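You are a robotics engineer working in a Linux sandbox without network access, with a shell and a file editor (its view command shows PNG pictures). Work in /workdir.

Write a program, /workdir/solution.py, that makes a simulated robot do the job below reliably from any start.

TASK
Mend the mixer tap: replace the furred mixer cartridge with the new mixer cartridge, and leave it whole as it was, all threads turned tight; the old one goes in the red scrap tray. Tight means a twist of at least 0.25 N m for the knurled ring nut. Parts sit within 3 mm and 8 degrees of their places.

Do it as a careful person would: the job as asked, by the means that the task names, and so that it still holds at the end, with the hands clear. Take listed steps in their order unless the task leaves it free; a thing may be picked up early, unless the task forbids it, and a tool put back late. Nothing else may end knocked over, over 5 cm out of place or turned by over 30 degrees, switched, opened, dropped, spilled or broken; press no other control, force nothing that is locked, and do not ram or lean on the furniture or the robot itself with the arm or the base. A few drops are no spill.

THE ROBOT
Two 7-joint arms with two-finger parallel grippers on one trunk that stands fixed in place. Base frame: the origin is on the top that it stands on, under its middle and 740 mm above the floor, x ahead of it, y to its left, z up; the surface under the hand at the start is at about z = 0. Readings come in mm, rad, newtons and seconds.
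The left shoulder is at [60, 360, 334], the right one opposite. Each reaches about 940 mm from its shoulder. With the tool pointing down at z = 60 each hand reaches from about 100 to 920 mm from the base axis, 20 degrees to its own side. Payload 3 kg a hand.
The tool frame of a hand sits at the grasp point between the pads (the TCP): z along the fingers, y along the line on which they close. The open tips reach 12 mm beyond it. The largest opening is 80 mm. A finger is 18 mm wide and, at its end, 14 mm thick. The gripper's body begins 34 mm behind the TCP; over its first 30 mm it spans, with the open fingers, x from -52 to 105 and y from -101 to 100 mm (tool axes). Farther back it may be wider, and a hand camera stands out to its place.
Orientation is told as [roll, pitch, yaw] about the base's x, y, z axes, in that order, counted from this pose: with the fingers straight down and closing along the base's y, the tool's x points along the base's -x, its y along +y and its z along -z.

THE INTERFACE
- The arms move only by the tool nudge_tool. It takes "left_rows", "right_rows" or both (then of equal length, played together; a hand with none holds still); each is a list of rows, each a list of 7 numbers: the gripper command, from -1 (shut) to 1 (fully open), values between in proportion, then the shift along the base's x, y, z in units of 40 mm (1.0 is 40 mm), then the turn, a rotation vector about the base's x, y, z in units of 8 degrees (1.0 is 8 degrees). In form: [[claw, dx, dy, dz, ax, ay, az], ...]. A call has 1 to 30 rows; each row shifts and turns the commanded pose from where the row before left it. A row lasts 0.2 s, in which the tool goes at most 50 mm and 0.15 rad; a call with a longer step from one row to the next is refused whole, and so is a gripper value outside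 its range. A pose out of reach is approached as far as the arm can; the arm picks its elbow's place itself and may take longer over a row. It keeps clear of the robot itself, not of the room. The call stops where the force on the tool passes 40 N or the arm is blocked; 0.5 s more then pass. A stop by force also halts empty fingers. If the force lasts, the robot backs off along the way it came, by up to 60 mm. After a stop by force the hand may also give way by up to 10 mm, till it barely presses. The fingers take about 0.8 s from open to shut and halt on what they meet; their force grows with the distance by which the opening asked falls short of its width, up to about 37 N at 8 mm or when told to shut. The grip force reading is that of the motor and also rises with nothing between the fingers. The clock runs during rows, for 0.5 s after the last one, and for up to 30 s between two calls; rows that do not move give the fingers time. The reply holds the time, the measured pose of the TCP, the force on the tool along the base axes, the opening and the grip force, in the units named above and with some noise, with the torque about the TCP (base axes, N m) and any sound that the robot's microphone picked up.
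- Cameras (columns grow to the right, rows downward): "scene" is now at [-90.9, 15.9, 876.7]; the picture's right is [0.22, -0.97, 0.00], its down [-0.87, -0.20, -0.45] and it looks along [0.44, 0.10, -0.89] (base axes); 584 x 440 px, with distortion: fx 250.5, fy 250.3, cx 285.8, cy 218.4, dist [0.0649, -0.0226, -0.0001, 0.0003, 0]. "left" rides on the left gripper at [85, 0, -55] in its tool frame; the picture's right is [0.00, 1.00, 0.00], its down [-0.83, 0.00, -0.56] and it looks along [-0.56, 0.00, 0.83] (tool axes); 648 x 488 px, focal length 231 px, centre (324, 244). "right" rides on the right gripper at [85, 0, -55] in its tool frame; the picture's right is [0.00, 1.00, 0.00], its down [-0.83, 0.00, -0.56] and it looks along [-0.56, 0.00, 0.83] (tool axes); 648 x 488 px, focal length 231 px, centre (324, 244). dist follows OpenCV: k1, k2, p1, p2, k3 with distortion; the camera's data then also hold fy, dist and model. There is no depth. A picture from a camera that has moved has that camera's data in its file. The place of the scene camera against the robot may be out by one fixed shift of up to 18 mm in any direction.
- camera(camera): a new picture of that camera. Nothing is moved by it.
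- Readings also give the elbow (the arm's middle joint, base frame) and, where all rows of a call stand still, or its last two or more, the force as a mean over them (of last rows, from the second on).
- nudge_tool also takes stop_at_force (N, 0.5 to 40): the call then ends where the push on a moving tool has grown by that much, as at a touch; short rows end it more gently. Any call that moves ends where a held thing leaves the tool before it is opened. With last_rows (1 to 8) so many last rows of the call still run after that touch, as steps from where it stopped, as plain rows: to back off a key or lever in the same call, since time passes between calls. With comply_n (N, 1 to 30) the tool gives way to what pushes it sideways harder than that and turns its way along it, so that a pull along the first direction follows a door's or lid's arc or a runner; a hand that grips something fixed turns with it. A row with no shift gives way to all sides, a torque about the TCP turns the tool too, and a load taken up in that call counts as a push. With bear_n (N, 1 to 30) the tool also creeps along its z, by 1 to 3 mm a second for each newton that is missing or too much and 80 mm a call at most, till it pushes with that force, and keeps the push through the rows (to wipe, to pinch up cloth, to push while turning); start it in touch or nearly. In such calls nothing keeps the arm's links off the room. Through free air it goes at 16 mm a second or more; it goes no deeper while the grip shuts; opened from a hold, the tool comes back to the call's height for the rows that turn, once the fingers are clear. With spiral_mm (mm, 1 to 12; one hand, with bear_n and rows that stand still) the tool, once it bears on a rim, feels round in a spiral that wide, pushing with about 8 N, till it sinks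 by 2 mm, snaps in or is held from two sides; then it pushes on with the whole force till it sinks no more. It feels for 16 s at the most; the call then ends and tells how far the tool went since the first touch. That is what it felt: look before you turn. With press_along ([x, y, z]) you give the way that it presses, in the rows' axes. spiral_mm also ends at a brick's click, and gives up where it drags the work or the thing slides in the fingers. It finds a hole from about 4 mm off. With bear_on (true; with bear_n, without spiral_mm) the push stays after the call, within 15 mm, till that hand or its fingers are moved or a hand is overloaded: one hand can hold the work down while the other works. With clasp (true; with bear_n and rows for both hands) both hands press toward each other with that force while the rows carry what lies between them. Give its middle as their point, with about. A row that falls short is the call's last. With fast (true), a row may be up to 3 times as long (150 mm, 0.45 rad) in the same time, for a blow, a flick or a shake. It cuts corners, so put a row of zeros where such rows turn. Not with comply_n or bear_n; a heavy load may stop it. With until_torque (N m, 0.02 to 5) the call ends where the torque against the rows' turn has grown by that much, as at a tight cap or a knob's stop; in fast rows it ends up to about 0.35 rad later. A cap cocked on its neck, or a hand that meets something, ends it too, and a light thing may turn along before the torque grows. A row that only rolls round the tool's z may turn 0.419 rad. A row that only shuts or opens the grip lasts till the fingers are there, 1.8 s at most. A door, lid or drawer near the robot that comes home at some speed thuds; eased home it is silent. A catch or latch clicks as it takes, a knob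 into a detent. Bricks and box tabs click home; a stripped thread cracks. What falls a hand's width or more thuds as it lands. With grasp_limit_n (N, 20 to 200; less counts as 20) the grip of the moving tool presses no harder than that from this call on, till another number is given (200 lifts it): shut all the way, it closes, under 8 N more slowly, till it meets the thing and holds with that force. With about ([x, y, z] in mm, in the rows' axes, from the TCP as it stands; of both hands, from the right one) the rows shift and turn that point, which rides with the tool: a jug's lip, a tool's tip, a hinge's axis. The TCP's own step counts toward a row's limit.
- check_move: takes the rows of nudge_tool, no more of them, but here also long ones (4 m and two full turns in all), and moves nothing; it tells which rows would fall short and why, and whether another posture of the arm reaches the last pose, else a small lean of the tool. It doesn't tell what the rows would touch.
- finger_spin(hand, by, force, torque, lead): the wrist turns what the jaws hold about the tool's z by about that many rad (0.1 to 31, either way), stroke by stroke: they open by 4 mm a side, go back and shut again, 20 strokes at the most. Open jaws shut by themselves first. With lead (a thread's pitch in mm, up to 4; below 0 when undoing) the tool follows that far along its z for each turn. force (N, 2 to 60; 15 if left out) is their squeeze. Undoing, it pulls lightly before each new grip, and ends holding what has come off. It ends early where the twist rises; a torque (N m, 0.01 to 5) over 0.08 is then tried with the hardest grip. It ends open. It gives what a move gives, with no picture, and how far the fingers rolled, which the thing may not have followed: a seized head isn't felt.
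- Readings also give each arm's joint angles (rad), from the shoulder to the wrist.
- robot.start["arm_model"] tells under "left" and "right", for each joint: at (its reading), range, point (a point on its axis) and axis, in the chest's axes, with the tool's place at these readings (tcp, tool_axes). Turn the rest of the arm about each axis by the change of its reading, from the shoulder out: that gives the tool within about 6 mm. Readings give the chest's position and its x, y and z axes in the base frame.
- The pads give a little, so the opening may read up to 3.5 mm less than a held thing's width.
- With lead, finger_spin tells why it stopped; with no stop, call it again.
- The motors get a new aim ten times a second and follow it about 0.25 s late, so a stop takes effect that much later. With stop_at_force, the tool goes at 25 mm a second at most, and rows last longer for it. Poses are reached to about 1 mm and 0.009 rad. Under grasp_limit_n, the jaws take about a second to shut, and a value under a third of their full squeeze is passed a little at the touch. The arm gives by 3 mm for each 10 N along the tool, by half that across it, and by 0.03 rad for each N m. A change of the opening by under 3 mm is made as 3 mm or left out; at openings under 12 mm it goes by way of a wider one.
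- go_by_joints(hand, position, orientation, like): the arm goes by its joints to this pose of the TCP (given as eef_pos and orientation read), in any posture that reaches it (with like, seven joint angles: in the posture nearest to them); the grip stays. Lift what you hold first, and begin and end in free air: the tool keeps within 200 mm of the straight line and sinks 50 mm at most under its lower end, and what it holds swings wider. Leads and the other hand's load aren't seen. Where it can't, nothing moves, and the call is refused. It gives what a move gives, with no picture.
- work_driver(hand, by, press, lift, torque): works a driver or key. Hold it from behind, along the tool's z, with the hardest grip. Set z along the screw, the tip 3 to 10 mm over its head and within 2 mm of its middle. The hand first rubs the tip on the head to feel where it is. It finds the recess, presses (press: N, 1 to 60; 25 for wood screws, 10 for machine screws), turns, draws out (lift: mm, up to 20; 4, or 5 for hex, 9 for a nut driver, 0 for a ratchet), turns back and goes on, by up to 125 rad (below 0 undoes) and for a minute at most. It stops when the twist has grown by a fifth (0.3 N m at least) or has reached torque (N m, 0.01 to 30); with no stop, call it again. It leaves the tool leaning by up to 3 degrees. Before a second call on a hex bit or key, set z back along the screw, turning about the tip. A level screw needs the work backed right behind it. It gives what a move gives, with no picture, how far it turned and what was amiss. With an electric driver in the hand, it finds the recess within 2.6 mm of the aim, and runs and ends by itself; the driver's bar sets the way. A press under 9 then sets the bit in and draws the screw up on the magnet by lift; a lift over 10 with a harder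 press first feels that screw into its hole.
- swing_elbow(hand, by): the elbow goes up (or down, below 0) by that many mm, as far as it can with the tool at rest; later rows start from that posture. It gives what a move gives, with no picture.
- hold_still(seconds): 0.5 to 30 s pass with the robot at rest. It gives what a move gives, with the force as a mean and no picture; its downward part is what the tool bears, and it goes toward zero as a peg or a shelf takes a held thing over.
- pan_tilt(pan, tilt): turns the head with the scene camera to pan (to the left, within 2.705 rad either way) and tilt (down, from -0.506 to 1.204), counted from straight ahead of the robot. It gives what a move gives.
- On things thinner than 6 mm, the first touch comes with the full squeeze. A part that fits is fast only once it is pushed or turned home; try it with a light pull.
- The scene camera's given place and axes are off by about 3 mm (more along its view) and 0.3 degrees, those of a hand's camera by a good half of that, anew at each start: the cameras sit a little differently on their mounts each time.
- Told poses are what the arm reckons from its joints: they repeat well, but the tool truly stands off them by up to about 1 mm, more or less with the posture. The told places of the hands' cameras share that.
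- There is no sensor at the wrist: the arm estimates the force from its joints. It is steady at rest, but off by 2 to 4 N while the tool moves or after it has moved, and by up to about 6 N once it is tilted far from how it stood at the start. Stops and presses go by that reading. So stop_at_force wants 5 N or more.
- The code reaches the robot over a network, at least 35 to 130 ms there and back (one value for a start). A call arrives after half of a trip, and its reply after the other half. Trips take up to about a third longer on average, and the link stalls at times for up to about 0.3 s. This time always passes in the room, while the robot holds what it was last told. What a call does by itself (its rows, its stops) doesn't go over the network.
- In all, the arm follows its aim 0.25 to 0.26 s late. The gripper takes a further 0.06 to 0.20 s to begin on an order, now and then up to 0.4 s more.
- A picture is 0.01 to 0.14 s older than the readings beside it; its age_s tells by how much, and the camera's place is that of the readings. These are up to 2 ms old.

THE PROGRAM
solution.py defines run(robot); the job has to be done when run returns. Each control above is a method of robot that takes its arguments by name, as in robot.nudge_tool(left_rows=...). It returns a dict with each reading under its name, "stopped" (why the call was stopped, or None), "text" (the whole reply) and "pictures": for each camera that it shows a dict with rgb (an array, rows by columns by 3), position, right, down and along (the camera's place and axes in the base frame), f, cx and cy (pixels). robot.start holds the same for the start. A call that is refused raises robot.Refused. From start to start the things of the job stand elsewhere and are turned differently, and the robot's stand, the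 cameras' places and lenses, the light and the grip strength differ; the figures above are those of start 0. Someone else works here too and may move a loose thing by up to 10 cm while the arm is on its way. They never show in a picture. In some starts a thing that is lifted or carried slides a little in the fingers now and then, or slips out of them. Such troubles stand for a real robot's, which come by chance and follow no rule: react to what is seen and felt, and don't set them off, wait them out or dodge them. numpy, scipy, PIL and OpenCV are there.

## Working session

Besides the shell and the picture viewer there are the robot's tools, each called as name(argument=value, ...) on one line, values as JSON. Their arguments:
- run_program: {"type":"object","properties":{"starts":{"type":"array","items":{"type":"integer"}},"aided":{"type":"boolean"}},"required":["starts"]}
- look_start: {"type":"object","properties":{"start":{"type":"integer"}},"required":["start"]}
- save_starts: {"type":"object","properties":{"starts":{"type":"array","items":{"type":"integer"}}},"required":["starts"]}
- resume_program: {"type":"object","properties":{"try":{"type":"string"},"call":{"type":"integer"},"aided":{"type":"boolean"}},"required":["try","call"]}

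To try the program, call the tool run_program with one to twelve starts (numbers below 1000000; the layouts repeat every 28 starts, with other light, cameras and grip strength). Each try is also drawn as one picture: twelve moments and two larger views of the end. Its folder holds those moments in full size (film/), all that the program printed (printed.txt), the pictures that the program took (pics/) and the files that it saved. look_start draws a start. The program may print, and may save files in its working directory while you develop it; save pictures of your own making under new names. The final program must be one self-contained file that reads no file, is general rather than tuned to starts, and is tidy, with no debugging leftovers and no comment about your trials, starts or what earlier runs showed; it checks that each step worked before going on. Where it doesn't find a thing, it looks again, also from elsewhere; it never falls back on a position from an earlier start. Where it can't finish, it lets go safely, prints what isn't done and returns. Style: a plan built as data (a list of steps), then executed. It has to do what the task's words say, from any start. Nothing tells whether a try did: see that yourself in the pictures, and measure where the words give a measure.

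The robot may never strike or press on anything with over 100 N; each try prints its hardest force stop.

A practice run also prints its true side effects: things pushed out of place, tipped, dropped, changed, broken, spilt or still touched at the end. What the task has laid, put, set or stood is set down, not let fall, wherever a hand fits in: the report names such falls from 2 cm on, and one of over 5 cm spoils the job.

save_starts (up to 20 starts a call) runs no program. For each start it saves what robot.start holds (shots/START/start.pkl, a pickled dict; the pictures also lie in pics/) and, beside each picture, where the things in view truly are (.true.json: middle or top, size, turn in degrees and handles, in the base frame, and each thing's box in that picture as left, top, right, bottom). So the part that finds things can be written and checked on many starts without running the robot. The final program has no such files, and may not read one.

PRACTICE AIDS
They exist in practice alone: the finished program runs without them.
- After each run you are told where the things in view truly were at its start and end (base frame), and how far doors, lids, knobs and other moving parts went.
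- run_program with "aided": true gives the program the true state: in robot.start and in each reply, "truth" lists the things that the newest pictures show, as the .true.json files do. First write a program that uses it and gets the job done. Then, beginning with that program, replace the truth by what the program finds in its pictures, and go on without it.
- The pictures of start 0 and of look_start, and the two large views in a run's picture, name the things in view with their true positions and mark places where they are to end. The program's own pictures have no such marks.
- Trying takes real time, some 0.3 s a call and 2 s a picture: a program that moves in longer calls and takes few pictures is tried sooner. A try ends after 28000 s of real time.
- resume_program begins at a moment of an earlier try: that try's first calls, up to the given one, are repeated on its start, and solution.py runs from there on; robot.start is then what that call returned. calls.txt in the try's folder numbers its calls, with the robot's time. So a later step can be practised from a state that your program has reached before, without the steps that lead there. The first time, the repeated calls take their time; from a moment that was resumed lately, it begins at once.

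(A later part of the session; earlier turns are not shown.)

```bash
cd /workdir && cat src/b1_things.py src/b2_vision.py
```

```text
# --------------------------------------------------------------------------------- things
# An edge is a row of four vectors: a point, the tangent and the normals of its two faces.

def unit(angle, slope=0.0):
    angle = np.asarray(angle, float)
    return np.stack([np.cos(angle) * np.cos(slope), np.sin(angle) * np.cos(slope),
                     np.sin(slope) + 0 * angle], -1)


def circle(radius, z, count=12, centre=(0, 0)):
    return radius * unit(np.arange(count) * 2 * np.pi / count) + (*centre, z)


def rim(radius, z, slopes=(0, 90), centre=(0, 0)):
    """A level circular edge between two faces whose normals have these slopes."""
    count = int(10 + 2.2 * radius)
    angles = np.arange(count) * 2 * np.pi / count
    return np.stack([circle(radius, z, count, centre), unit(angles + np.pi / 2)]
                    + [unit(angles, slope * DEG) for slope in slopes], 1)


def ridge(start, end, normals, spacing=2.5):
    """A straight edge."""
    along = np.subtract(end, start)
    count = int(np.linalg.norm(along) / spacing) + 1
    points = start + along * (np.arange(count)[:, None] + 0.5) / count
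    return np.array([[point, along / np.linalg.norm(along), *normals] for point in points])


def square(half, z, slopes=(0, 90), corner=0.5, spacing=2.5):
    """The level edges of a square, without its corners."""
    side = ridge((half, corner - half, z), (half, half - corner, z),
                 [unit(0, slope * DEG) for slope in slopes], spacing)
    return np.concatenate([side @ spin(2, k * np.pi / 2).T for k in range(4)])


def wall(radius, low, high):
    """A cylinder's side: it shows an edge only where it is seen grazingly."""
    return np.concatenate([
        ridge(radius * unit(angle) + (0, 0, low), radius * unit(angle) + (0, 0, high),
              unit([angle - 6 * DEG, angle + 6 * DEG]), 3.5)
        for angle in np.arange(0, 360, 12) * DEG])


def post(half, low, high):
    """The upright edges of a square bar."""
    corner = ridge((half, half, low), (half, half, high), unit([0, np.pi / 2]))
    return np.concatenate([corner @ spin(2, k * np.pi / 2).T for k in range(4)])


def plate_edges(half=75.0, thickness=10.0, rounding=2.0, centre=10.0):
    """The outline of the tap's plate, whose edges are rounded."""
    edges = np.concatenate([
        square(half - rounding * (1 - np.cos(slope * DEG)),
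               (thickness - rounding if slope > 0 else rounding) + rounding * np.sin(slope * DEG),
               (slope - 7.5, slope + 7.5), corner=6, spacing=4)
        for slope in np.arange(-52.5, 90, 15)])
    edges[:, 0, 0] += centre
    return edges


def grid(xs, ys, z):
    return np.array([(x, y, z) for x in xs for y in ys], float)


def on_leaflet(*places):
    """Points of the leaflet's face, given across from its middle and up from its lower edge."""
    return np.array([(95 - up * np.sin(30 * DEG), across, up * np.cos(30 * DEG))
                     for across, up in places])


@dataclass
class Thing:
    """What a thing looks like and takes up; for a part also how it is held and where it sits."""
    blocks: list
    spots: list = field(default_factory=list)  # (colour, points); 'no' before it for any other
    edges: np.ndarray = None
    period: float = 2 * np.pi  # the turn after which it looks the same; 0 if it is round
    balls: list = None
    width: float = 0.0
    grip_height: float = 0.0
    seat: float = 0.0  # the height of its underside on the tap


CARTRIDGE = dict(
    blocks=[column(20, 42), column(8, 79)], balls=beads((0, 0, 16), (0, 0, 40), 23, 2),
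    width=10, grip_height=67, seat=75)
CARTRIDGE_EDGES = np.concatenate([
    rim(17.5, 0, (0, -90)), rim(17.3, 37.5), wall(17.5, 3, 35), rim(12, 52), wall(12, 40, 51),
    square(5, 79), post(5, 54, 78)])
STAND = [block((10, 0, 5), (75, 75, 5)), column(28, 105), block((70, 0, 65), (50, 17, 18))]
THINGS = {
    'tap': Thing(STAND, edges=plate_edges(), spots=[
        ('green', grid(range(-55, 80, 22), (-64, -48, 48, 64), 10)),
        ('no green', np.concatenate([grid(range(-55, 80, 26), (-88, 88), 5),
                                     grid((-78, 98), range(-60, 61, 24), 5)])),
        ('no green', grid(range(40, 81, 10), (-6, 6), 75)),
        ('no table', grid(range(85, 116, 10), (-6, 6), 75))]),
    'scrap tray': Thing([block((0, 0, 15), (65, 65, 15))], period=np.pi / 2, spots=[
        ('red', square(55, 25, spacing=20)[:, 0]), ('red', circle(25, 4)),
        ('no red', square(78, 30, spacing=20)[:, 0])]),
    'leaflet': Thing(
        [block((19, 0, 132), (3, 210, 153), pitch=-30 * DEG),
         block((-76, 0, 120), (3, 210, 122), pitch=9 * DEG), block((-10, 0, 60), (50, 210, 60))],
        spots=[('green', on_leaflet((-160, 172), (-125, 183), (48, 40), (75, 52), (138, 92),
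                                    (160, 93), (185, 92), (138, 42), (160, 41), (185, 42))),
               ('red', on_leaflet((-153, 77), (-117, 128))),
               ('brass', on_leaflet((35, 203), (65, 203))),
               ('white', on_leaflet((30, 290), (100, 290), (170, 290), (-185, 230), (-118, 225),
                                    (-80, 215), (-12, 215), (112, 225), (115, 170), (-190, 85),
                                    (-118, 80), (-15, 80), (15, 120), (88, 110), (150, 15)))]),
    'old cartridge': Thing(edges=CARTRIDGE_EDGES, period=np.pi / 2, **CARTRIDGE),
    'new cartridge': Thing(edges=CARTRIDGE_EDGES, **CARTRIDGE, spots=[
        ('blue', np.concatenate([circle(13, z, 6) for z in (6, 16, 26)])),
        ('no blue', circle(32, 18))]),
    'lever': Thing([column(24, 38), block((50, 0, 29), (30, 14, 8))], seat=132),
    'ring': Thing([column(12, 10)], seat=127),
    'shroud': Thing([column(28, 31)], seat=93),
    'nut': Thing([column(25, 18)], seat=99),
}


# --------------------------------------------------------------------------------- vision

def ramp(values, low, high):
    return np.clip((values - low) / (high - low), 0, 1)


class View:
    """One picture with its camera's pose, as maps of colours and edges."""

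    def __init__(self, picture, mount, whites=None):
        self.told = pose(*picture['position'])
        self.told[:3, :3] = np.column_stack([picture[key] for key in ('right', 'down', 'along')])
        self.frame = self.told @ mount
        self.focal = np.array([picture['f'], picture.get('fy', picture['f'])])
        self.centre = np.array([picture['cx'], picture['cy']]) - 0.5
        self.distortion = picture.get('dist')
        self.light = np.log(np.asarray(picture['rgb'], np.float32) + 8)
        self.size = np.array(self.light.shape[1::-1])
        # The robot's own white shell sets the white balance: the palm fills a hand picture's foot.
        shell = (self.light[-20:].reshape(-1, 3) if whites is None
                 else self.sample(self.light, self.project(whites)))
        self.light -= np.median(shell, 0)
        self.cache = {}

    def project(self, points, frame=None):
        frame = self.frame if frame is None else frame
        local = (points - frame[:3, 3]) @ frame[:3, :3]
        flat = np.clip(local[..., :2] / np.maximum(local[..., 2:], 1e-3), -30, 30)
        if self.distortion is not None:
            k1, k2, p1, p2, k3 = self.distortion
            x, y = flat[..., :1], flat[..., 1:]
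            r2 = np.minimum(x * x + y * y, 2.5)
            flat = (flat * (1 + r2 * (k1 + r2 * (k2 + r2 * k3)) + 2 * (p1 * y + p2 * x))
                    + r2 * (p2, p1))
        return flat * self.focal + self.centre

    def shows(self, pixels):
        return ((pixels > 1) & (pixels < self.size - 2)).all(-1)

    def sample(self, image, pixels):
        columns, rows = np.moveaxis(np.clip(np.rint(pixels), 0, self.size - 1).astype(int), -1, 0)
        return image[rows, columns]

    def smooth_sample(self, image, pixels):
        return map_coordinates(image, np.moveaxis(pixels[..., ::-1], -1, 0), order=1, mode='nearest')

    def layer(self, name, blur=0.0):
        """A map of how much each pixel has a colour, or (complex) of the edges' directions."""
        if (name, blur) not in self.cache:
            if blur:
                sharp = self.layer(name)
                channels = sharp.view(np.float32).reshape(*sharp.shape, -1)
                blurred = cv2.GaussianBlur(channels, (0, 0), blur)
                self.cache[name, blur] = blurred.view(sharp.dtype).reshape(sharp.shape)
            else:
                self.cache[name, blur] = self.edge_map() if name == 'edges' else self.colour(name)
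        return self.cache[name, blur]

    def colour(self, name):
        if name.startswith('no '):
            return 1 - self.layer(name[3:])
        red, green, blue = np.moveaxis(cv2.GaussianBlur(self.light, (0, 0), 0.7), -1, 0)
        warm, cold = red - green, blue - green
        return {
            'green': ramp(-warm, 0.08, 0.16) * ramp(-cold, -0.08, 0.02),
            'red': ramp(warm, 0.25, 0.45) * ramp(cold, -0.5, -0.35) * ramp(-cold, -0.35, -0.2),
            'blue': ramp(cold, 0.2, 0.4) * ramp(-warm, 0.0, 0.12),
            'brass': ramp(-cold, 0.3, 0.5) * ramp(-warm, -0.6, -0.45),
            'white': ramp(-np.hypot(warm, cold), -0.13, -0.07) * ramp(green, -0.7, -0.4),
            'table': (ramp(-np.hypot(warm - 0.05, cold + 0.14), -0.12, -0.08)
                      * ramp(green, -1.0, -0.7)),
        }[name].astype(np.float32)

    def edge_map(self):
        soft = cv2.GaussianBlur(self.light, (0, 0), 0.8)
        slope = (cv2.Sobel(soft, -1, 1, 0) + 1j * cv2.Sobel(soft, -1, 0, 1)) / 8
        strength = (np.abs(slope) ** 2).mean(-1)
        return ((slope ** 2).mean(-1) / (strength + 0.02 ** 2)).astype(np.complex64)

    def outline(self, edges, place):
        """The points of a thing's edges that face the camera, their pixels and pixel normals."""
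        eye = carry(np.linalg.inv(place), self.frame[:3, 3]) - edges[:, 0]
        first, second = ((edges[:, k] * eye).sum(1) > 0 for k in (2, 3))
        sharp = (edges[:, 2] * edges[:, 3]).sum(1) < 0.9
        edges = edges[(first != second) | (first & sharp)]
        pixels = self.project(carry(place, edges[:, 0]))
        along = self.project(carry(place, edges[:, 0] + edges[:, 1])) - pixels
        normals = along[:, ::-1] * (1, -1) / (np.linalg.norm(along, axis=1, keepdims=True) + 1e-9)
        shown = self.shows(pixels)
        return edges[shown], pixels[shown], normals[shown]

    def edge_matches(self, edges, place, reach, inside=None):
        """Where, within `reach` pixels across each edge, the picture has an edge; and how clear."""
        edges, pixels, normals = self.outline(edges, place)
        offsets = np.arange(-reach - 1, reach + 1.1, 0.5)
        probes = pixels[:, None] + offsets[:, None] * normals[:, None]
        sideways = (normals[:, ::-1] * (1, -1))[:, None]
        profile = np.stack([np.mean([self.smooth_sample(channel, probes + k * sideways)
                                     for k in (-1, 0, 1)], 0)
                            for channel in np.moveaxis(np.exp(self.light / 2), -1, 0)], -1)
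        rise = np.linalg.norm(profile[:, 2:] - profile[:, :-2], axis=-1)
        rise /= profile[:, 1:-1].mean((1, 2))[:, None]
        offsets, probes = offsets[1:-1], probes[:, 1:-1]
        appeal = rise * np.exp(-(offsets / (1.5 * reach)) ** 2)
        if inside:
            before, after = (self.smooth_sample(self.layer(inside), probes + k * normals[:, None])
                             for k in (-3, 3))
            appeal *= np.abs(before - after) > 0.6
        appeal[:, 1:-1] *= (rise[:, 1:-1] >= rise[:, 2:]) & (rise[:, 1:-1] > rise[:, :-2])
        rows, best = np.arange(len(edges)), appeal[:, 1:-1].argmax(1) + 1
        low, peak, high = (rise[rows, best + k] for k in (-1, 0, 1))
        shift = offsets[best] + 0.25 * np.clip((high - low) / (2 * peak - low - high + 1e-9), -1, 1)
        clear = ramp(appeal[rows, best], 0.02, 0.07)
        return edges[:, 0], pixels + shift[:, None] * normals, normals, clear


def fit_edges(views, edges, place, freedom, reaches=(5, 3, 2, 1.5), inside=None, mount=None):
    """Move a thing's pose till its edges lie on those of the pictures.

    `freedom` is how far each shift and turn in the thing's axes may be off; `mount` is the same
    for the camera's seat, which is then corrected too. Returns the pose, the camera's correction
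    and the share of the edges that were found.
    """
    spread = np.r_[freedom, np.zeros(6) if mount is None else mount]
    free, values = spread > 0, np.zeros(12)

    def misses(guess, matches):
        values[free] = guess * spread[free]
        moved, seat = place @ twisted(values[:6]), twisted(values[6:])
        return np.concatenate([
            ((view.project(carry(moved, points), frame @ seat) - found) * normals).sum(1)
            for view, frame, (points, found, normals, _) in zip(views, frames, matches)])

    frames, guess = [view.frame for view in views], np.zeros(free.sum())
    for reach in reaches:
        matches = [view.edge_matches(edges, place @ twisted(values[:6]), reach, inside)
                   for view in views]
        clear = np.concatenate([match[3] for match in matches])
        if clear.sum() < 8:
            return place, np.eye(4), 0.0
        scale = reach / 4

        def residuals(trial):
            miss = misses(trial, matches) / scale
            return np.r_[np.sign(miss) * np.sqrt(clear * np.log1p(miss ** 2)), trial]

        guess = least_squares(residuals, guess, diff_step=None, max_nfev=12).x
        miss = misses(guess, matches)
        for view, frame in zip(views, frames):
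            view.frame = frame @ twisted(values[6:])
    return place @ twisted(values[:6]), twisted(values[6:]), np.mean(clear * (np.abs(miss) < 0.8))


def likeness(view, thing, base, guesses, step, outline):
    """How well a thing matches a picture at each guess (x, y, heading); 1 is perfect."""
    def pixels_of(points):
        points = carry(base, points)
        turned = (points[:, 0] + 1j * points[:, 1]) * np.exp(1j * guesses[:, 2:])
        return view.project(np.stack([turned.real + guesses[:, :1], turned.imag + guesses[:, 1:2],
                                      points[:, 2] + 0 * turned.real], -1))

    depth = view.frame[2, 3] * 1.2
    blur = round(0.35 * step * view.focal[0] / depth, 1)
    scores = []
    for colour, points in thing.spots:
        pixels = pixels_of(points)
        scores.append((view.sample(view.layer(colour, blur), pixels) * view.shows(pixels)).mean(1))
    if outline is not None:
        pixels = pixels_of(outline[:, 0])
        along = (pixels_of(outline[:, 0] + outline[:, 1]) - pixels) @ (1, 1j)
        direction = -np.conj(along) ** 2 / (np.abs(along) ** 2 + 1e-9)
        match = (view.sample(view.layer('edges', blur), pixels) * direction).real
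        scores += [(match * view.shows(pixels)).mean(1) * 1.5] * 2
    return np.mean(scores, 0)


def search(views, thing, centre, extent, step, base=np.eye(4), edges=False, allowed=None):
    """The level pose within a square at which a thing best matches the pictures, and how well."""
    size = max(np.linalg.norm(half[:2]) + radius + np.linalg.norm(frame[:2, 3])
               for frame, half, radius in thing.blocks)
    turn = min(2 * step / size, 0.5) if thing.period else 0.0
    span = np.arange(-extent, extent + step / 2, step)
    headings = np.arange(0, thing.period, turn) if turn else [0.0]
    guesses = np.stack(np.meshgrid(centre[0] + span, centre[1] + span, headings), -1).reshape(-1, 3)
    if allowed is not None:
        guesses = guesses[allowed(guesses[:, :2])]
    outline = None
    if edges:
        upward = carry(base, thing.edges[:, 2:]) - base[:3, 3]
        outline = thing.edges[upward[..., 2].max(1) > 0.5][::2]
    moves = np.unique(np.array(list(np.ndindex(3, 3, 3))) * (1, 1, turn > 0) - (1, 1, turn > 0), axis=0)
    for _ in range(4):
        scores = np.concatenate([
            np.mean([likeness(view, thing, base, chunk, step, outline) for view in views], 0)
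            for chunk in np.array_split(guesses, len(guesses) // 20000 + 1)])
        order = np.argsort(-scores)[:150]
        (x, y, heading), score = guesses[order[0]], scores[order[0]]
        step, turn = step / 2, turn / 2
        guesses = (guesses[order, None] + moves * (step, step, turn)).reshape(-1, 3)
        guesses = np.unique(guesses.round(4), axis=0)
    return pose(x, y, 0, heading) @ base, score
```

```bash
cd /workdir && cat dev/util.py dev/mock.py dev/mont.py dev/t5.py dev/t6.py dev/t7.py dev/x_survey.py; ls runs; for r in 004 005 006 007 008 009 010 011 012 013 014 015 016 017; do ls -d runs/${r}_* | head -3; ls runs/${r}_*/pics | tr '\n' ' ' | head -c 900; echo; done
```

```text
import sys,json,glob,pickle,os
import numpy as np, cv2
from PIL import Image
def load(f):
    f=f.replace('.png','').replace('.json','')
    d=json.load(open(f+'.json')); d={k:(np.array(v) if isinstance(v,list) else v) for k,v in d.items()}
    d['rgb']=np.array(Image.open(f+'.png').convert('RGB')); return d
def lib(*parts):
    import types
    m=types.ModuleType('G'); sys.modules['G']=m
    src=''.join(open(f).read() for f in sorted(glob.glob('/workdir/src/*.py')) if not parts or os.path.basename(f)[0] in parts)
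    open('/tmp/G.py','w').write(src); exec(compile(src,'/tmp/G.py','exec'),m.__dict__); return m
def save(ims,cols=3,out='/workdir/m0.png'):
    h=max(i.shape[0] for i in ims); w=max(i.shape[1] for i in ims); rows=(len(ims)+cols-1)//cols
    W=np.zeros((h*rows,w*cols,3),np.uint8)
    for k,i in enumerate(ims):
        if i.ndim==2: i=np.dstack([i]*3)
        W[(k//cols)*h:(k//cols)*h+i.shape[0],(k%cols)*w:(k%cols)*w+i.shape[1]]=i
    Image.fromarray(W).save(out)
def dots(im,px,col,s=1,o=(0,0),r=1):
    for p in np.reshape(px,(-1,2)):
        if np.isfinite(p).all() and abs(p).max()<5000: cv2.circle(im,tuple(int(round(x*16)) for x in ((p-o+.5)*s-.5)),int(r*16),col,-1,cv2.LINE_AA,4)
import pickle, numpy as np
class Mock:
    class Refused(Exception): pass
    def __init__(s,G,start):
        s.G=G; s.start=pickle.load(open(f'/workdir/shots/{start}/start.pkl','rb'))
        s.q={h:np.array(s.start[h+'_joint angles']) for h in G.HANDS}; s.w={h:80. for h in G.HANDS}; s.n=0; s.log=[]
    def read(s):
        G=s.G; r={'t':s.n,'stopped':None,'text':''}; s.n+=1
        for h in G.HANDS:
            T=G.tool_pose(h,s.q[h])
            r[h+'_eef_pos']=T[:3,3]; r[h+'_orientation']=G.Rotation.from_matrix(T[:3,:3]@G.ZERO_ORIENTATION).as_euler('xyz')
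            r[h+'_joint angles']=s.q[h].copy(); r[h+'_grip_width']=s.w[h]; r[h+'_contact_force']=np.zeros(3); r[h+'_moment']=np.zeros(3)
        return r
    def nudge_tool(s,**k):
        for h in s.G.HANDS:
            R=k.get(h+'_rows')
            if R is None: continue
            R=np.array(R); d=R[:,1:].sum(0)*([40]*3+[8*np.pi/180]*3)
            s.q[h]=s.G.follow(h,s.q[h],d)[-1]; s.w[h]=(R[-1,0]+1)*40
        return s.read()
    def go_by_joints(s,hand,position,orientation,like):
        s.log.append((hand,s.q[hand].copy(),np.array(like))); s.q[hand]=np.array(like); return s.read()
    def pan_tilt(s,**k): return s.read()
    def camera(s,**k): return {}
import sys
from PIL import Image
def mont(files,out,cols=3,rot=True,crop=None,scale=1):
    ims=[Image.open(f).convert('RGB') for f in files]
    if crop: ims=[i.crop(crop) for i in ims]
    if rot: ims=[i.rotate(180) for i in ims]
    if scale!=1: ims=[i.resize((int(i.width*scale),int(i.height*scale)),Image.LANCZOS) for i in ims]
    w,h=ims[0].size; rows=(len(ims)+cols-1)//cols
    W=Image.new('RGB',(w*cols,h*rows))
    for k,i in enumerate(ims): W.paste(i,((k%cols)*w,(k//cols)*h))
    W.save(out)
if __name__=='__main__':
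    import argparse
    a=argparse.ArgumentParser(); a.add_argument('f',nargs='+'); a.add_argument('-c',type=int,default=3); a.add_argument('-s',type=float,default=1); a.add_argument('-k',default=None); a.add_argument('-n',action='store_true'); a.add_argument('-o',default='/workdir/m0.png')
    a=a.parse_args()
    mont(a.f,a.o,a.c,not a.n,eval(a.k) if a.k else None,a.s)
import sys,time; sys.path.insert(0,'dev')
from util import *
G=lib('a','b')
np.set_printoptions(precision=2,suppress=True,linewidth=200)
ims=[]
W=np.array([(60,y,z) for y in (-360,360) for z in (120,160,200,240,280,320)],float)
for s in range(10):
    r=pickle.load(open(f'runs/019_start{s}/scene.pkl','rb')); th={}
    for c in ['scene','left','right']:
        for t in json.load(open(f'shots/{s}/pics/000_{c}.true.json'))['things']+r['truth']:
            if 'centre' in t or 'top' in t: th[t['name']]=t
    v=G.View(r['pictures']['scene'],np.eye(4),W); out=[]
    for n,tn,step,base in [('tap','chrome shroud',16,np.eye(4)),('scrap tray','red scrap tray',20,np.eye(4)),('new cartridge','new mixer cartridge',10,G.pose(z=4)),('leaflet','leaflet',20,np.eye(4))]:
        t0=time.time(); th_=G.THINGS[n]
        if 'cart' in n: th_.period=0
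        P,sc=G.search([v],th_,(200,0),560,step,base)
        T=th.get(tn); 
        e=np.r_[P[:2,3]-(T.get('centre') or T['top'])[:2],np.degrees(G.wrap(G.heading_of(P)-np.radians(T['yaw']-90),th_.period or 1e-9))] if T else np.r_[P[:2,3],np.degrees(G.heading_of(P))]
        out.append(f'{n[:5]} {e.round()} {sc:.2f} {time.time()-t0:.1f}s')
    print(s,' | '.join(out))
    if s in (0,4,8): ims+=[(np.dstack([v.layer('red')+v.layer('brass'),v.layer('green')+v.layer('brass'),v.layer('blue')]).clip(0,1)*255).astype('u1'),(np.dstack([v.layer('table'),v.layer('table')*.5+v.layer('white')*.5,v.layer('white')])*255).astype('u1')]
save(ims,2)
import sys,time; sys.path.insert(0,'dev')
from util import *
G=lib('a','b')
np.set_printoptions(precision=2,suppress=True,linewidth=200)
fs=[f'runs/006_start9/pics/{n:03d}_right' for n in (53,64,66)]+[f'runs/007_start9/pics/{n:03d}_right' for n in (67,71,74,77,80,83,86)]+[f'runs/009_start9/pics/{n:03d}_right' for n in (97,109,120,130,132,134)]
P0=G.pose(228,63.5,0,np.radians(-199))
for th,ro,half in [(10,2,75),(8,2,75),(12,2,75),(14,2,75),(12,3,75),(12,1,75)]:
    E=G.plate_edges(half,th,ro)
    V=[G.View(load(f),np.eye(4)) for f in fs]
    t=time.time()
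    P,M,q=G.fit_edges(V,E,P0,(5,5,0,0,0,.1),(7,4,2,1.5),'green',mount=(2,2,2,.004,.004,.004))
    d=G.difference(np.eye(4),M)
    m=np.concatenate([(lambda a:(((v.project(G.carry(P,a[0]))-a[1])*a[2]).sum(1))[a[3]>.9])(v.edge_matches(E,P,1.5,'green')) for v in V])
    print(th,ro,half,P[:2,3],round(np.degrees(G.heading_of(P)),2),d[:3],np.degrees(d[3:]),round(q,3),len(m),np.median(np.abs(m)).round(3),round(time.time()-t,1))
E=G.plate_edges(75,12,2)
V=[G.View(load(f),np.eye(4)) for f in fs]
P,M,q=G.fit_edges(V,E,P0,(5,5,0,0,0,.1),(7,4,2,1.5),'green',mount=(2,2,2,.004,.004,.004))
for f,v in zip(fs,V):
    Q,_,q=G.fit_edges([v],E,P,(5,5,0,0,0,.1),(3,1.5),'green'); Q6,_,q6=G.fit_edges([v],E,P,(5,5,5,.05,.05,.1),(3,1.5),'green'); d=G.difference(P,Q6)
    print(f[-9:],Q[:2,3],round(np.degrees(G.heading_of(Q)),2),round(q,2),d[:3],np.degrees(d[3:]))
ims=[]
for v,f in list(zip(V,fs))[::3]:
    im=cv2.resize(load(f)['rgb'][40:320,170:480],None,fx=2,fy=2,interpolation=cv2.INTER_CUBIC); a=v.edge_matches(E,P,2,'green')
    dots(im,v.project(G.carry(P,a[0])),(255,0,255),2,(170,40)); dots(im,a[1][a[3]>.5],(0,255,0),2,(170,40)); ims.append(im)
save(ims)
import sys,time; sys.path.insert(0,'dev')
from util import *
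from scipy.optimize import least_squares
G=lib('a','b')
np.set_printoptions(precision=2,suppress=True,linewidth=200)
M=G.twisted(np.r_[0,-1.3,2.2,np.radians([-.04,-.12,.2])])
TOOLCAM=np.eye(4); TOOLCAM[:3,3]=(85,0,-55); c,s=.8290,.5592; TOOLCAM[:3,:3]=np.array([(0,1,0),(-c,0,-s),(-s,0,c)]).T
def view(f):
    p=load(f'runs/{f[:3]}_start9/pics/{f[4:]}_right'); v=G.View(p,M); v.rgb=p['rgb']; v.tool=v.told@np.linalg.inv(TOOLCAM); return v
def calib(groups,shots,fixed,reach=(6,4,3,2,1.5,1.5),dofs=(3,3,3,0,0,.1)):
    V=[view(f) for f,_ in shots]; P=[]
    for v,(f,g) in zip(V,shots):
        P.append(v.tool@np.linalg.inv(G.grasp(g)) if np.isscalar(g) else G.pose(*g[:3],np.radians(g[3]-90)))
    off=np.zeros((len(groups),2))
    def shifted(E,o):
        E=E.copy(); n=E[:,2].copy()*(1,1,0); n/=np.linalg.norm(n,axis=1,keepdims=True)+1e-9; E[:,0]+=o[0]*n+(0,0,o[1]); return E
    for it,r in enumerate(reach):
        E=[shifted(e,o) for e,o in zip(groups.values(),off)]
        res=[G.fit_edges([v],np.concatenate(E),p,dofs,(r,r)) for v,p in zip(V,P)]; P=[x[0] for x in res]
        m=[]
        for i,(v,p) in enumerate(zip(V,P)):
            for g,e in enumerate(E):
                ed=v.outline(e,p)[0]
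                if len(ed): m.append((i,g,ed,v.edge_matches(e,p,min(r,3))))
        w=np.array([[1e3 if k+'r' in fixed else .3,1e3 if k+'z' in fixed else .3] for k in groups])
        def f(x):
            o=x[:2*len(groups)].reshape(-1,2); d=x[2*len(groups):].reshape(-1,3)
            miss=np.concatenate([((V[i].project(G.carry(P[i],shifted(ed,o[g])[:,0])+d[i])-a[1])*a[2]).sum(1)*a[3] for i,g,ed,a in m])/(min(r,3)/4)
            return np.r_[np.sign(miss)*np.sqrt(np.log1p(miss**2)),(o*w).ravel(),d.ravel()*.3]
        x=least_squares(f,np.zeros(2*len(groups)+3*len(V)),max_nfev=20).x; off+=x[:2*len(groups)].reshape(-1,2)
    for g,k in enumerate(groups):
        a=[(np.abs(((V[i].project(G.carry(P[i],ed[:,0]))-a[1])*a[2]).sum(1))<.8)*a[3] for i,gg,ed,a in m if gg==g]
        print('  ',k,off[g],np.round([x.mean() for x in a],1))
    ims=[]
    for (f_,g),v,p,r in zip(shots,V,P,res):
        h=np.linalg.inv(v.tool)@p
        print('  ',f_,p[:3,3],round(np.degrees(G.heading_of(p))+90,1),'tool',h[:3,3],round(r[2],2))
        c=v.project(G.carry(p,np.array([10.*('lever' in sys.argv),0,20]))).astype(int); o=c-80; o=np.clip(o,0,(648-160,488-160))
        im=cv2.resize(v.rgb[o[1]:o[1]+160,o[0]:o[0]+160],None,fx=3,fy=3,interpolation=cv2.INTER_CUBIC)
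        dots(im,v.outline(np.concatenate(E),p)[1],(255,0,255),3,o,1.1); ims.append(im[::-1,::-1])
    return ims
if __name__=='__main__':
    ims=[]
    print('shroud'); ims+=calib({'top':G.rim(27.3,31),'hole':G.rim(13.5,31,(180,90)),'groove':G.rim(27.5,26.5,(-40,40)),'foot':G.rim(27.5,0,(0,-90)),'wall':G.wall(27.5,2,29)},
       [('006/053',26.3),('006/059',26.3),('006/029',(228,63.5,93,-109)),('006/021',(228,63.5,93,-109)),('006/042',(228,63.5,93,-109))],('wallr','wallz','topz'))[:4]
    print('nut'); ims+=calib({'top':G.rim(24,17.5),'hole':G.rim(13,17.5,(180,90)),'holelow':G.rim(13,13.5,(180,-90)),'foot':G.rim(24.3,0,(0,-90)),'wall':G.wall(24.3,2,15)},
       [('009/097',22),('009/103',22),('006/053',(227.6,63.5,99,-109)),('007/071',(227.8,63,99.7,-109)),('006/064',(227.6,63.5,99,-109))],('wallr','wallz','topz'))[:4]
    print('ring'); ims+=calib({'top':G.rim(12,10),'hole':G.square(5.3,10,(180,90),spacing=1.5),'foot':G.rim(12,0,(0,-90)),'wall':G.wall(12,1,9)},
       [('006/029',10),('006/036',(432,-280,0,-109)),('006/021',(228,63.5,127,-109)),('017/338',10)],('wallr','wallz','topz'))
    print('cart'); ims+=calib({'foot':G.rim(17.5,0,(0,-90)),'groove':G.rim(17.5,3,(-40,40)),'sh':G.rim(17.3,37.5),'wall':G.wall(17.5,3,35),'collar':G.rim(12,52),'cfoot':G.rim(12,37.5,(0,-90)),'cwall':G.wall(12,40,51),'top':G.square(5,79,spacing=1.5),'post':G.post(5,54,78),'sfoot':G.square(5,52,(0,-90),spacing=1.5)},
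       [('012/143',67),('012/146',67),('009/097',(259.3,292.5,4,-79)),('009/126',67),('009/120',67),('009/134',(259.3,292.5,4,-79)),('014/181',(227.8,63,75,-109))],('wallr','wallz','topz','cwallz','postz'))[:4]
    save(ims,4)

THINGS={}
def run(robot):
    import pickle
    rig=Rig(robot)
    up=rig.rows('left',(0,0,150),25)
    print(rig.call('nudge_tool',left_rows=up,right_rows=up))
    for h in HANDS:
        print(h,rig.rest(h),rig.reading['t'],rig.joints(h),rig.reading['text'][-300:] if h=='left' else '')
    rig.call('pan_tilt',pan=0,tilt=1.204)
    r=robot.camera(camera='scene')
    pickle.dump(r,open('scene.pkl','wb'))
002_start1
004_start9
005_start9
006_start9
007_start9
008_start9
009_start9
010_start9
011_start9
012_start9
013_start9
014_start9
015_start9
016_start9
017_start9
018_start0
018_start1
018_start2
018_start3
019_start0
019_start1
019_start2
019_start3
019_start4
019_start5
019_start6
019_start7
019_start8
019_start9
runs/004_start9
000_left.json 000_left.png 000_right.json 000_right.png 000_scene.json 000_scene.png 003_left.json 003_left.png 008_left.json 008_left.png 012_left.json 012_left.png 014_left.json 014_left.png 017_left.json 017_left.png 019_left.json 019_left.png 024_left.json 024_left.png 026_left.json 026_left.png 
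runs/005_start9
000_left.json 000_left.png 000_right.json 000_right.png 000_scene.json 000_scene.png 003_right.json 003_right.png 006_right.json 006_right.png 008_right.json 008_right.png 021_right.json 021_right.png 024_right.json 024_right.png 029_right.json 029_right.png 031_right.json 031_right.png 036_right.json 036_right.png 038_right.json 038_right.png 
runs/006_start9
000_left.json 000_left.png 000_right.json 000_right.png 000_scene.json 000_scene.png 006_right.json 006_right.png 009_right.json 009_right.png 015_right.json 015_right.png 021_right.json 021_right.png 029_right.json 029_right.png 036_right.json 036_right.png 042_right.json 042_right.png 053_right.json 053_right.png 059_right.json 059_right.png 064_right.json 064_right.png 066_right.json 066_right.png 
runs/007_start9
067_right.json 067_right.png 071_right.json 071_right.png 074_right.json 074_right.png 077_right.json 077_right.png 080_right.json 080_right.png 083_right.json 083_right.png 086_right.json 086_right.png 089_right.json 089_right.png 
runs/008_start9
091_right.json 091_right.png 094_right.json 094_right.png 
runs/009_start9
092_right.json 092_right.png 097_right.json 097_right.png 103_right.json 103_right.png 109_right.json 109_right.png 120_right.json 120_right.png 126_right.json 126_right.png 130_right.json 130_right.png 132_right.json 132_right.png 134_right.json 134_right.png 
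runs/010_start9

runs/011_start9
000_left.json 000_left.png 000_right.json 000_right.png 000_scene.json 000_scene.png 002_right.json 002_right.png 003_scene.json 003_scene.png 005_left.json 005_left.png 008_left.json 008_left.png 009_right.json 009_right.png 010_scene.json 010_scene.png 012_right.json 012_right.png 013_scene.json 013_scene.png 015_right.json 015_right.png 
runs/012_start9
143_right.json 143_right.png 146_right.json 146_right.png 150_right.json 150_right.png 152_right.json 152_right.png 
runs/013_start9
153_right.json 153_right.png 160_right.json 160_right.png 163_right.json 163_right.png 
runs/014_start9
165_right.json 165_right.png 179_right.json 179_right.png 181_right.json 181_right.png 183_right.json 183_right.png 186_right.json 186_right.png 189_right.json 189_right.png 193_right.json 193_right.png 196_right.json 196_right.png 199_right.json 199_right.png 
runs/015_start9
208_right.json 208_right.png 211_right.json 211_right.png 215_right.json 215_right.png 217_right.json 217_right.png 222_right.json 222_right.png 224_right.json 224_right.png 228_right.json 228_right.png 230_right.json 230_right.png 235_right.json 235_right.png 237_right.json 237_right.png 241_right.json 241_right.png 243_right.json 243_right.png 247_right.json 247_right.png 255_right.json 255_right.png 257_right.json 257_right.png 
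runs/016_start9
272_right.json 272_right.png 274_right.json 274_right.png 281_right.json 281_right.png 285_right.json 285_right.png 294_right.json 294_right.png 296_right.json 296_right.png 302_right.json 302_right.png 305_right.json 305_right.png 315_right.json 315_right.png 317_right.json 317_right.png 321_right.json 321_right.png 324_right.json 324_right.png 
runs/017_start9
326_right.json 326_right.png 330_right.json 330_right.png 336_right.json 336_right.png 338_right.json 338_right.png 347_right.json 347_right.png 351_right.json 351_right.png 355_right.json 355_right.png 361_right.json 361_right.png 363_right.json 363_right.png 368_right.json 368_right.png 371_right.json 371_right.png ls: cannot access 'runs/010_*/pics': No such file or directory
```

View /workdir/start0/pics/000_scene.png

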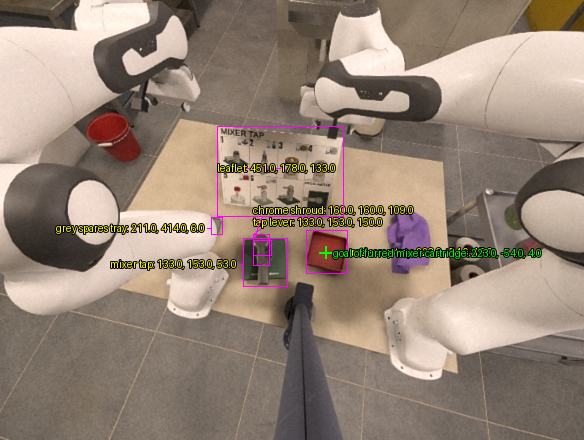

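```bash
cd /workdir && python3 dev/mont.py runs/006_start9/pics/{006,009,015,021,029,036,042,053,059}_right.png -c 3 -s 0.9 && cat shots/9/pics/000_scene.true.json | head -c 2500
```

```text
{"time_s": 0.0, "things": [{"name": "mixer tap", "centre": [202.0, 72.0, 53.0], "size": [150.0, 185.0, 105.0], "yaw": -109.0, "tilt": 0, "foot_top_z": [0.0, 105.0], "box": [239, 225, 290, 274]}, {"name": "new mixer cartridge", "centre": [259.0, 291.0, 44.0], "size": [35.0, 38.0, 79.0], "yaw": -79.0, "tilt": 0, "foot_top_z": [4.0, 83.0], "box": [195, 231, 208, 246]}, {"name": "tap lever", "centre": [201.0, 73.0, 150.0], "size": [48.0, 104.0, 36.0], "yaw": -109.0, "tilt": 3, "foot_top_z": [130.0, 170.0], "box": [251, 222, 271, 253]}, {"name": "chrome shroud", "centre": [228.0, 64.0, 109.0], "size": [55.0, 55.0, 31.0], "yaw": -109.0, "tilt": 0, "foot_top_z": [93.0, 124.0], "box": [255, 229, 272, 245]}, {"name": "red scrap tray", "top": [268.0, -136.0, 4.0], "size": [118.0, 118.0], "yaw": -94.0}, {"name": "leaflet", "centre": [467.0, 129.0, 133.0], "size": [420.0, 193.0, 265.0], "yaw": -93.0, "tilt": 0, "foot_top_z": [0.0, 265.0], "box": [172, 131, 303, 213]}, {"name": "grey spares tray", "centre": [261.0, 291.0, 6.0], "size": [110.0, 110.0, 12.0], "yaw": -79.0, "tilt": 0, "foot_top_z": [0.0, 12.0], "box": [186, 224, 220, 258]}]}
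```

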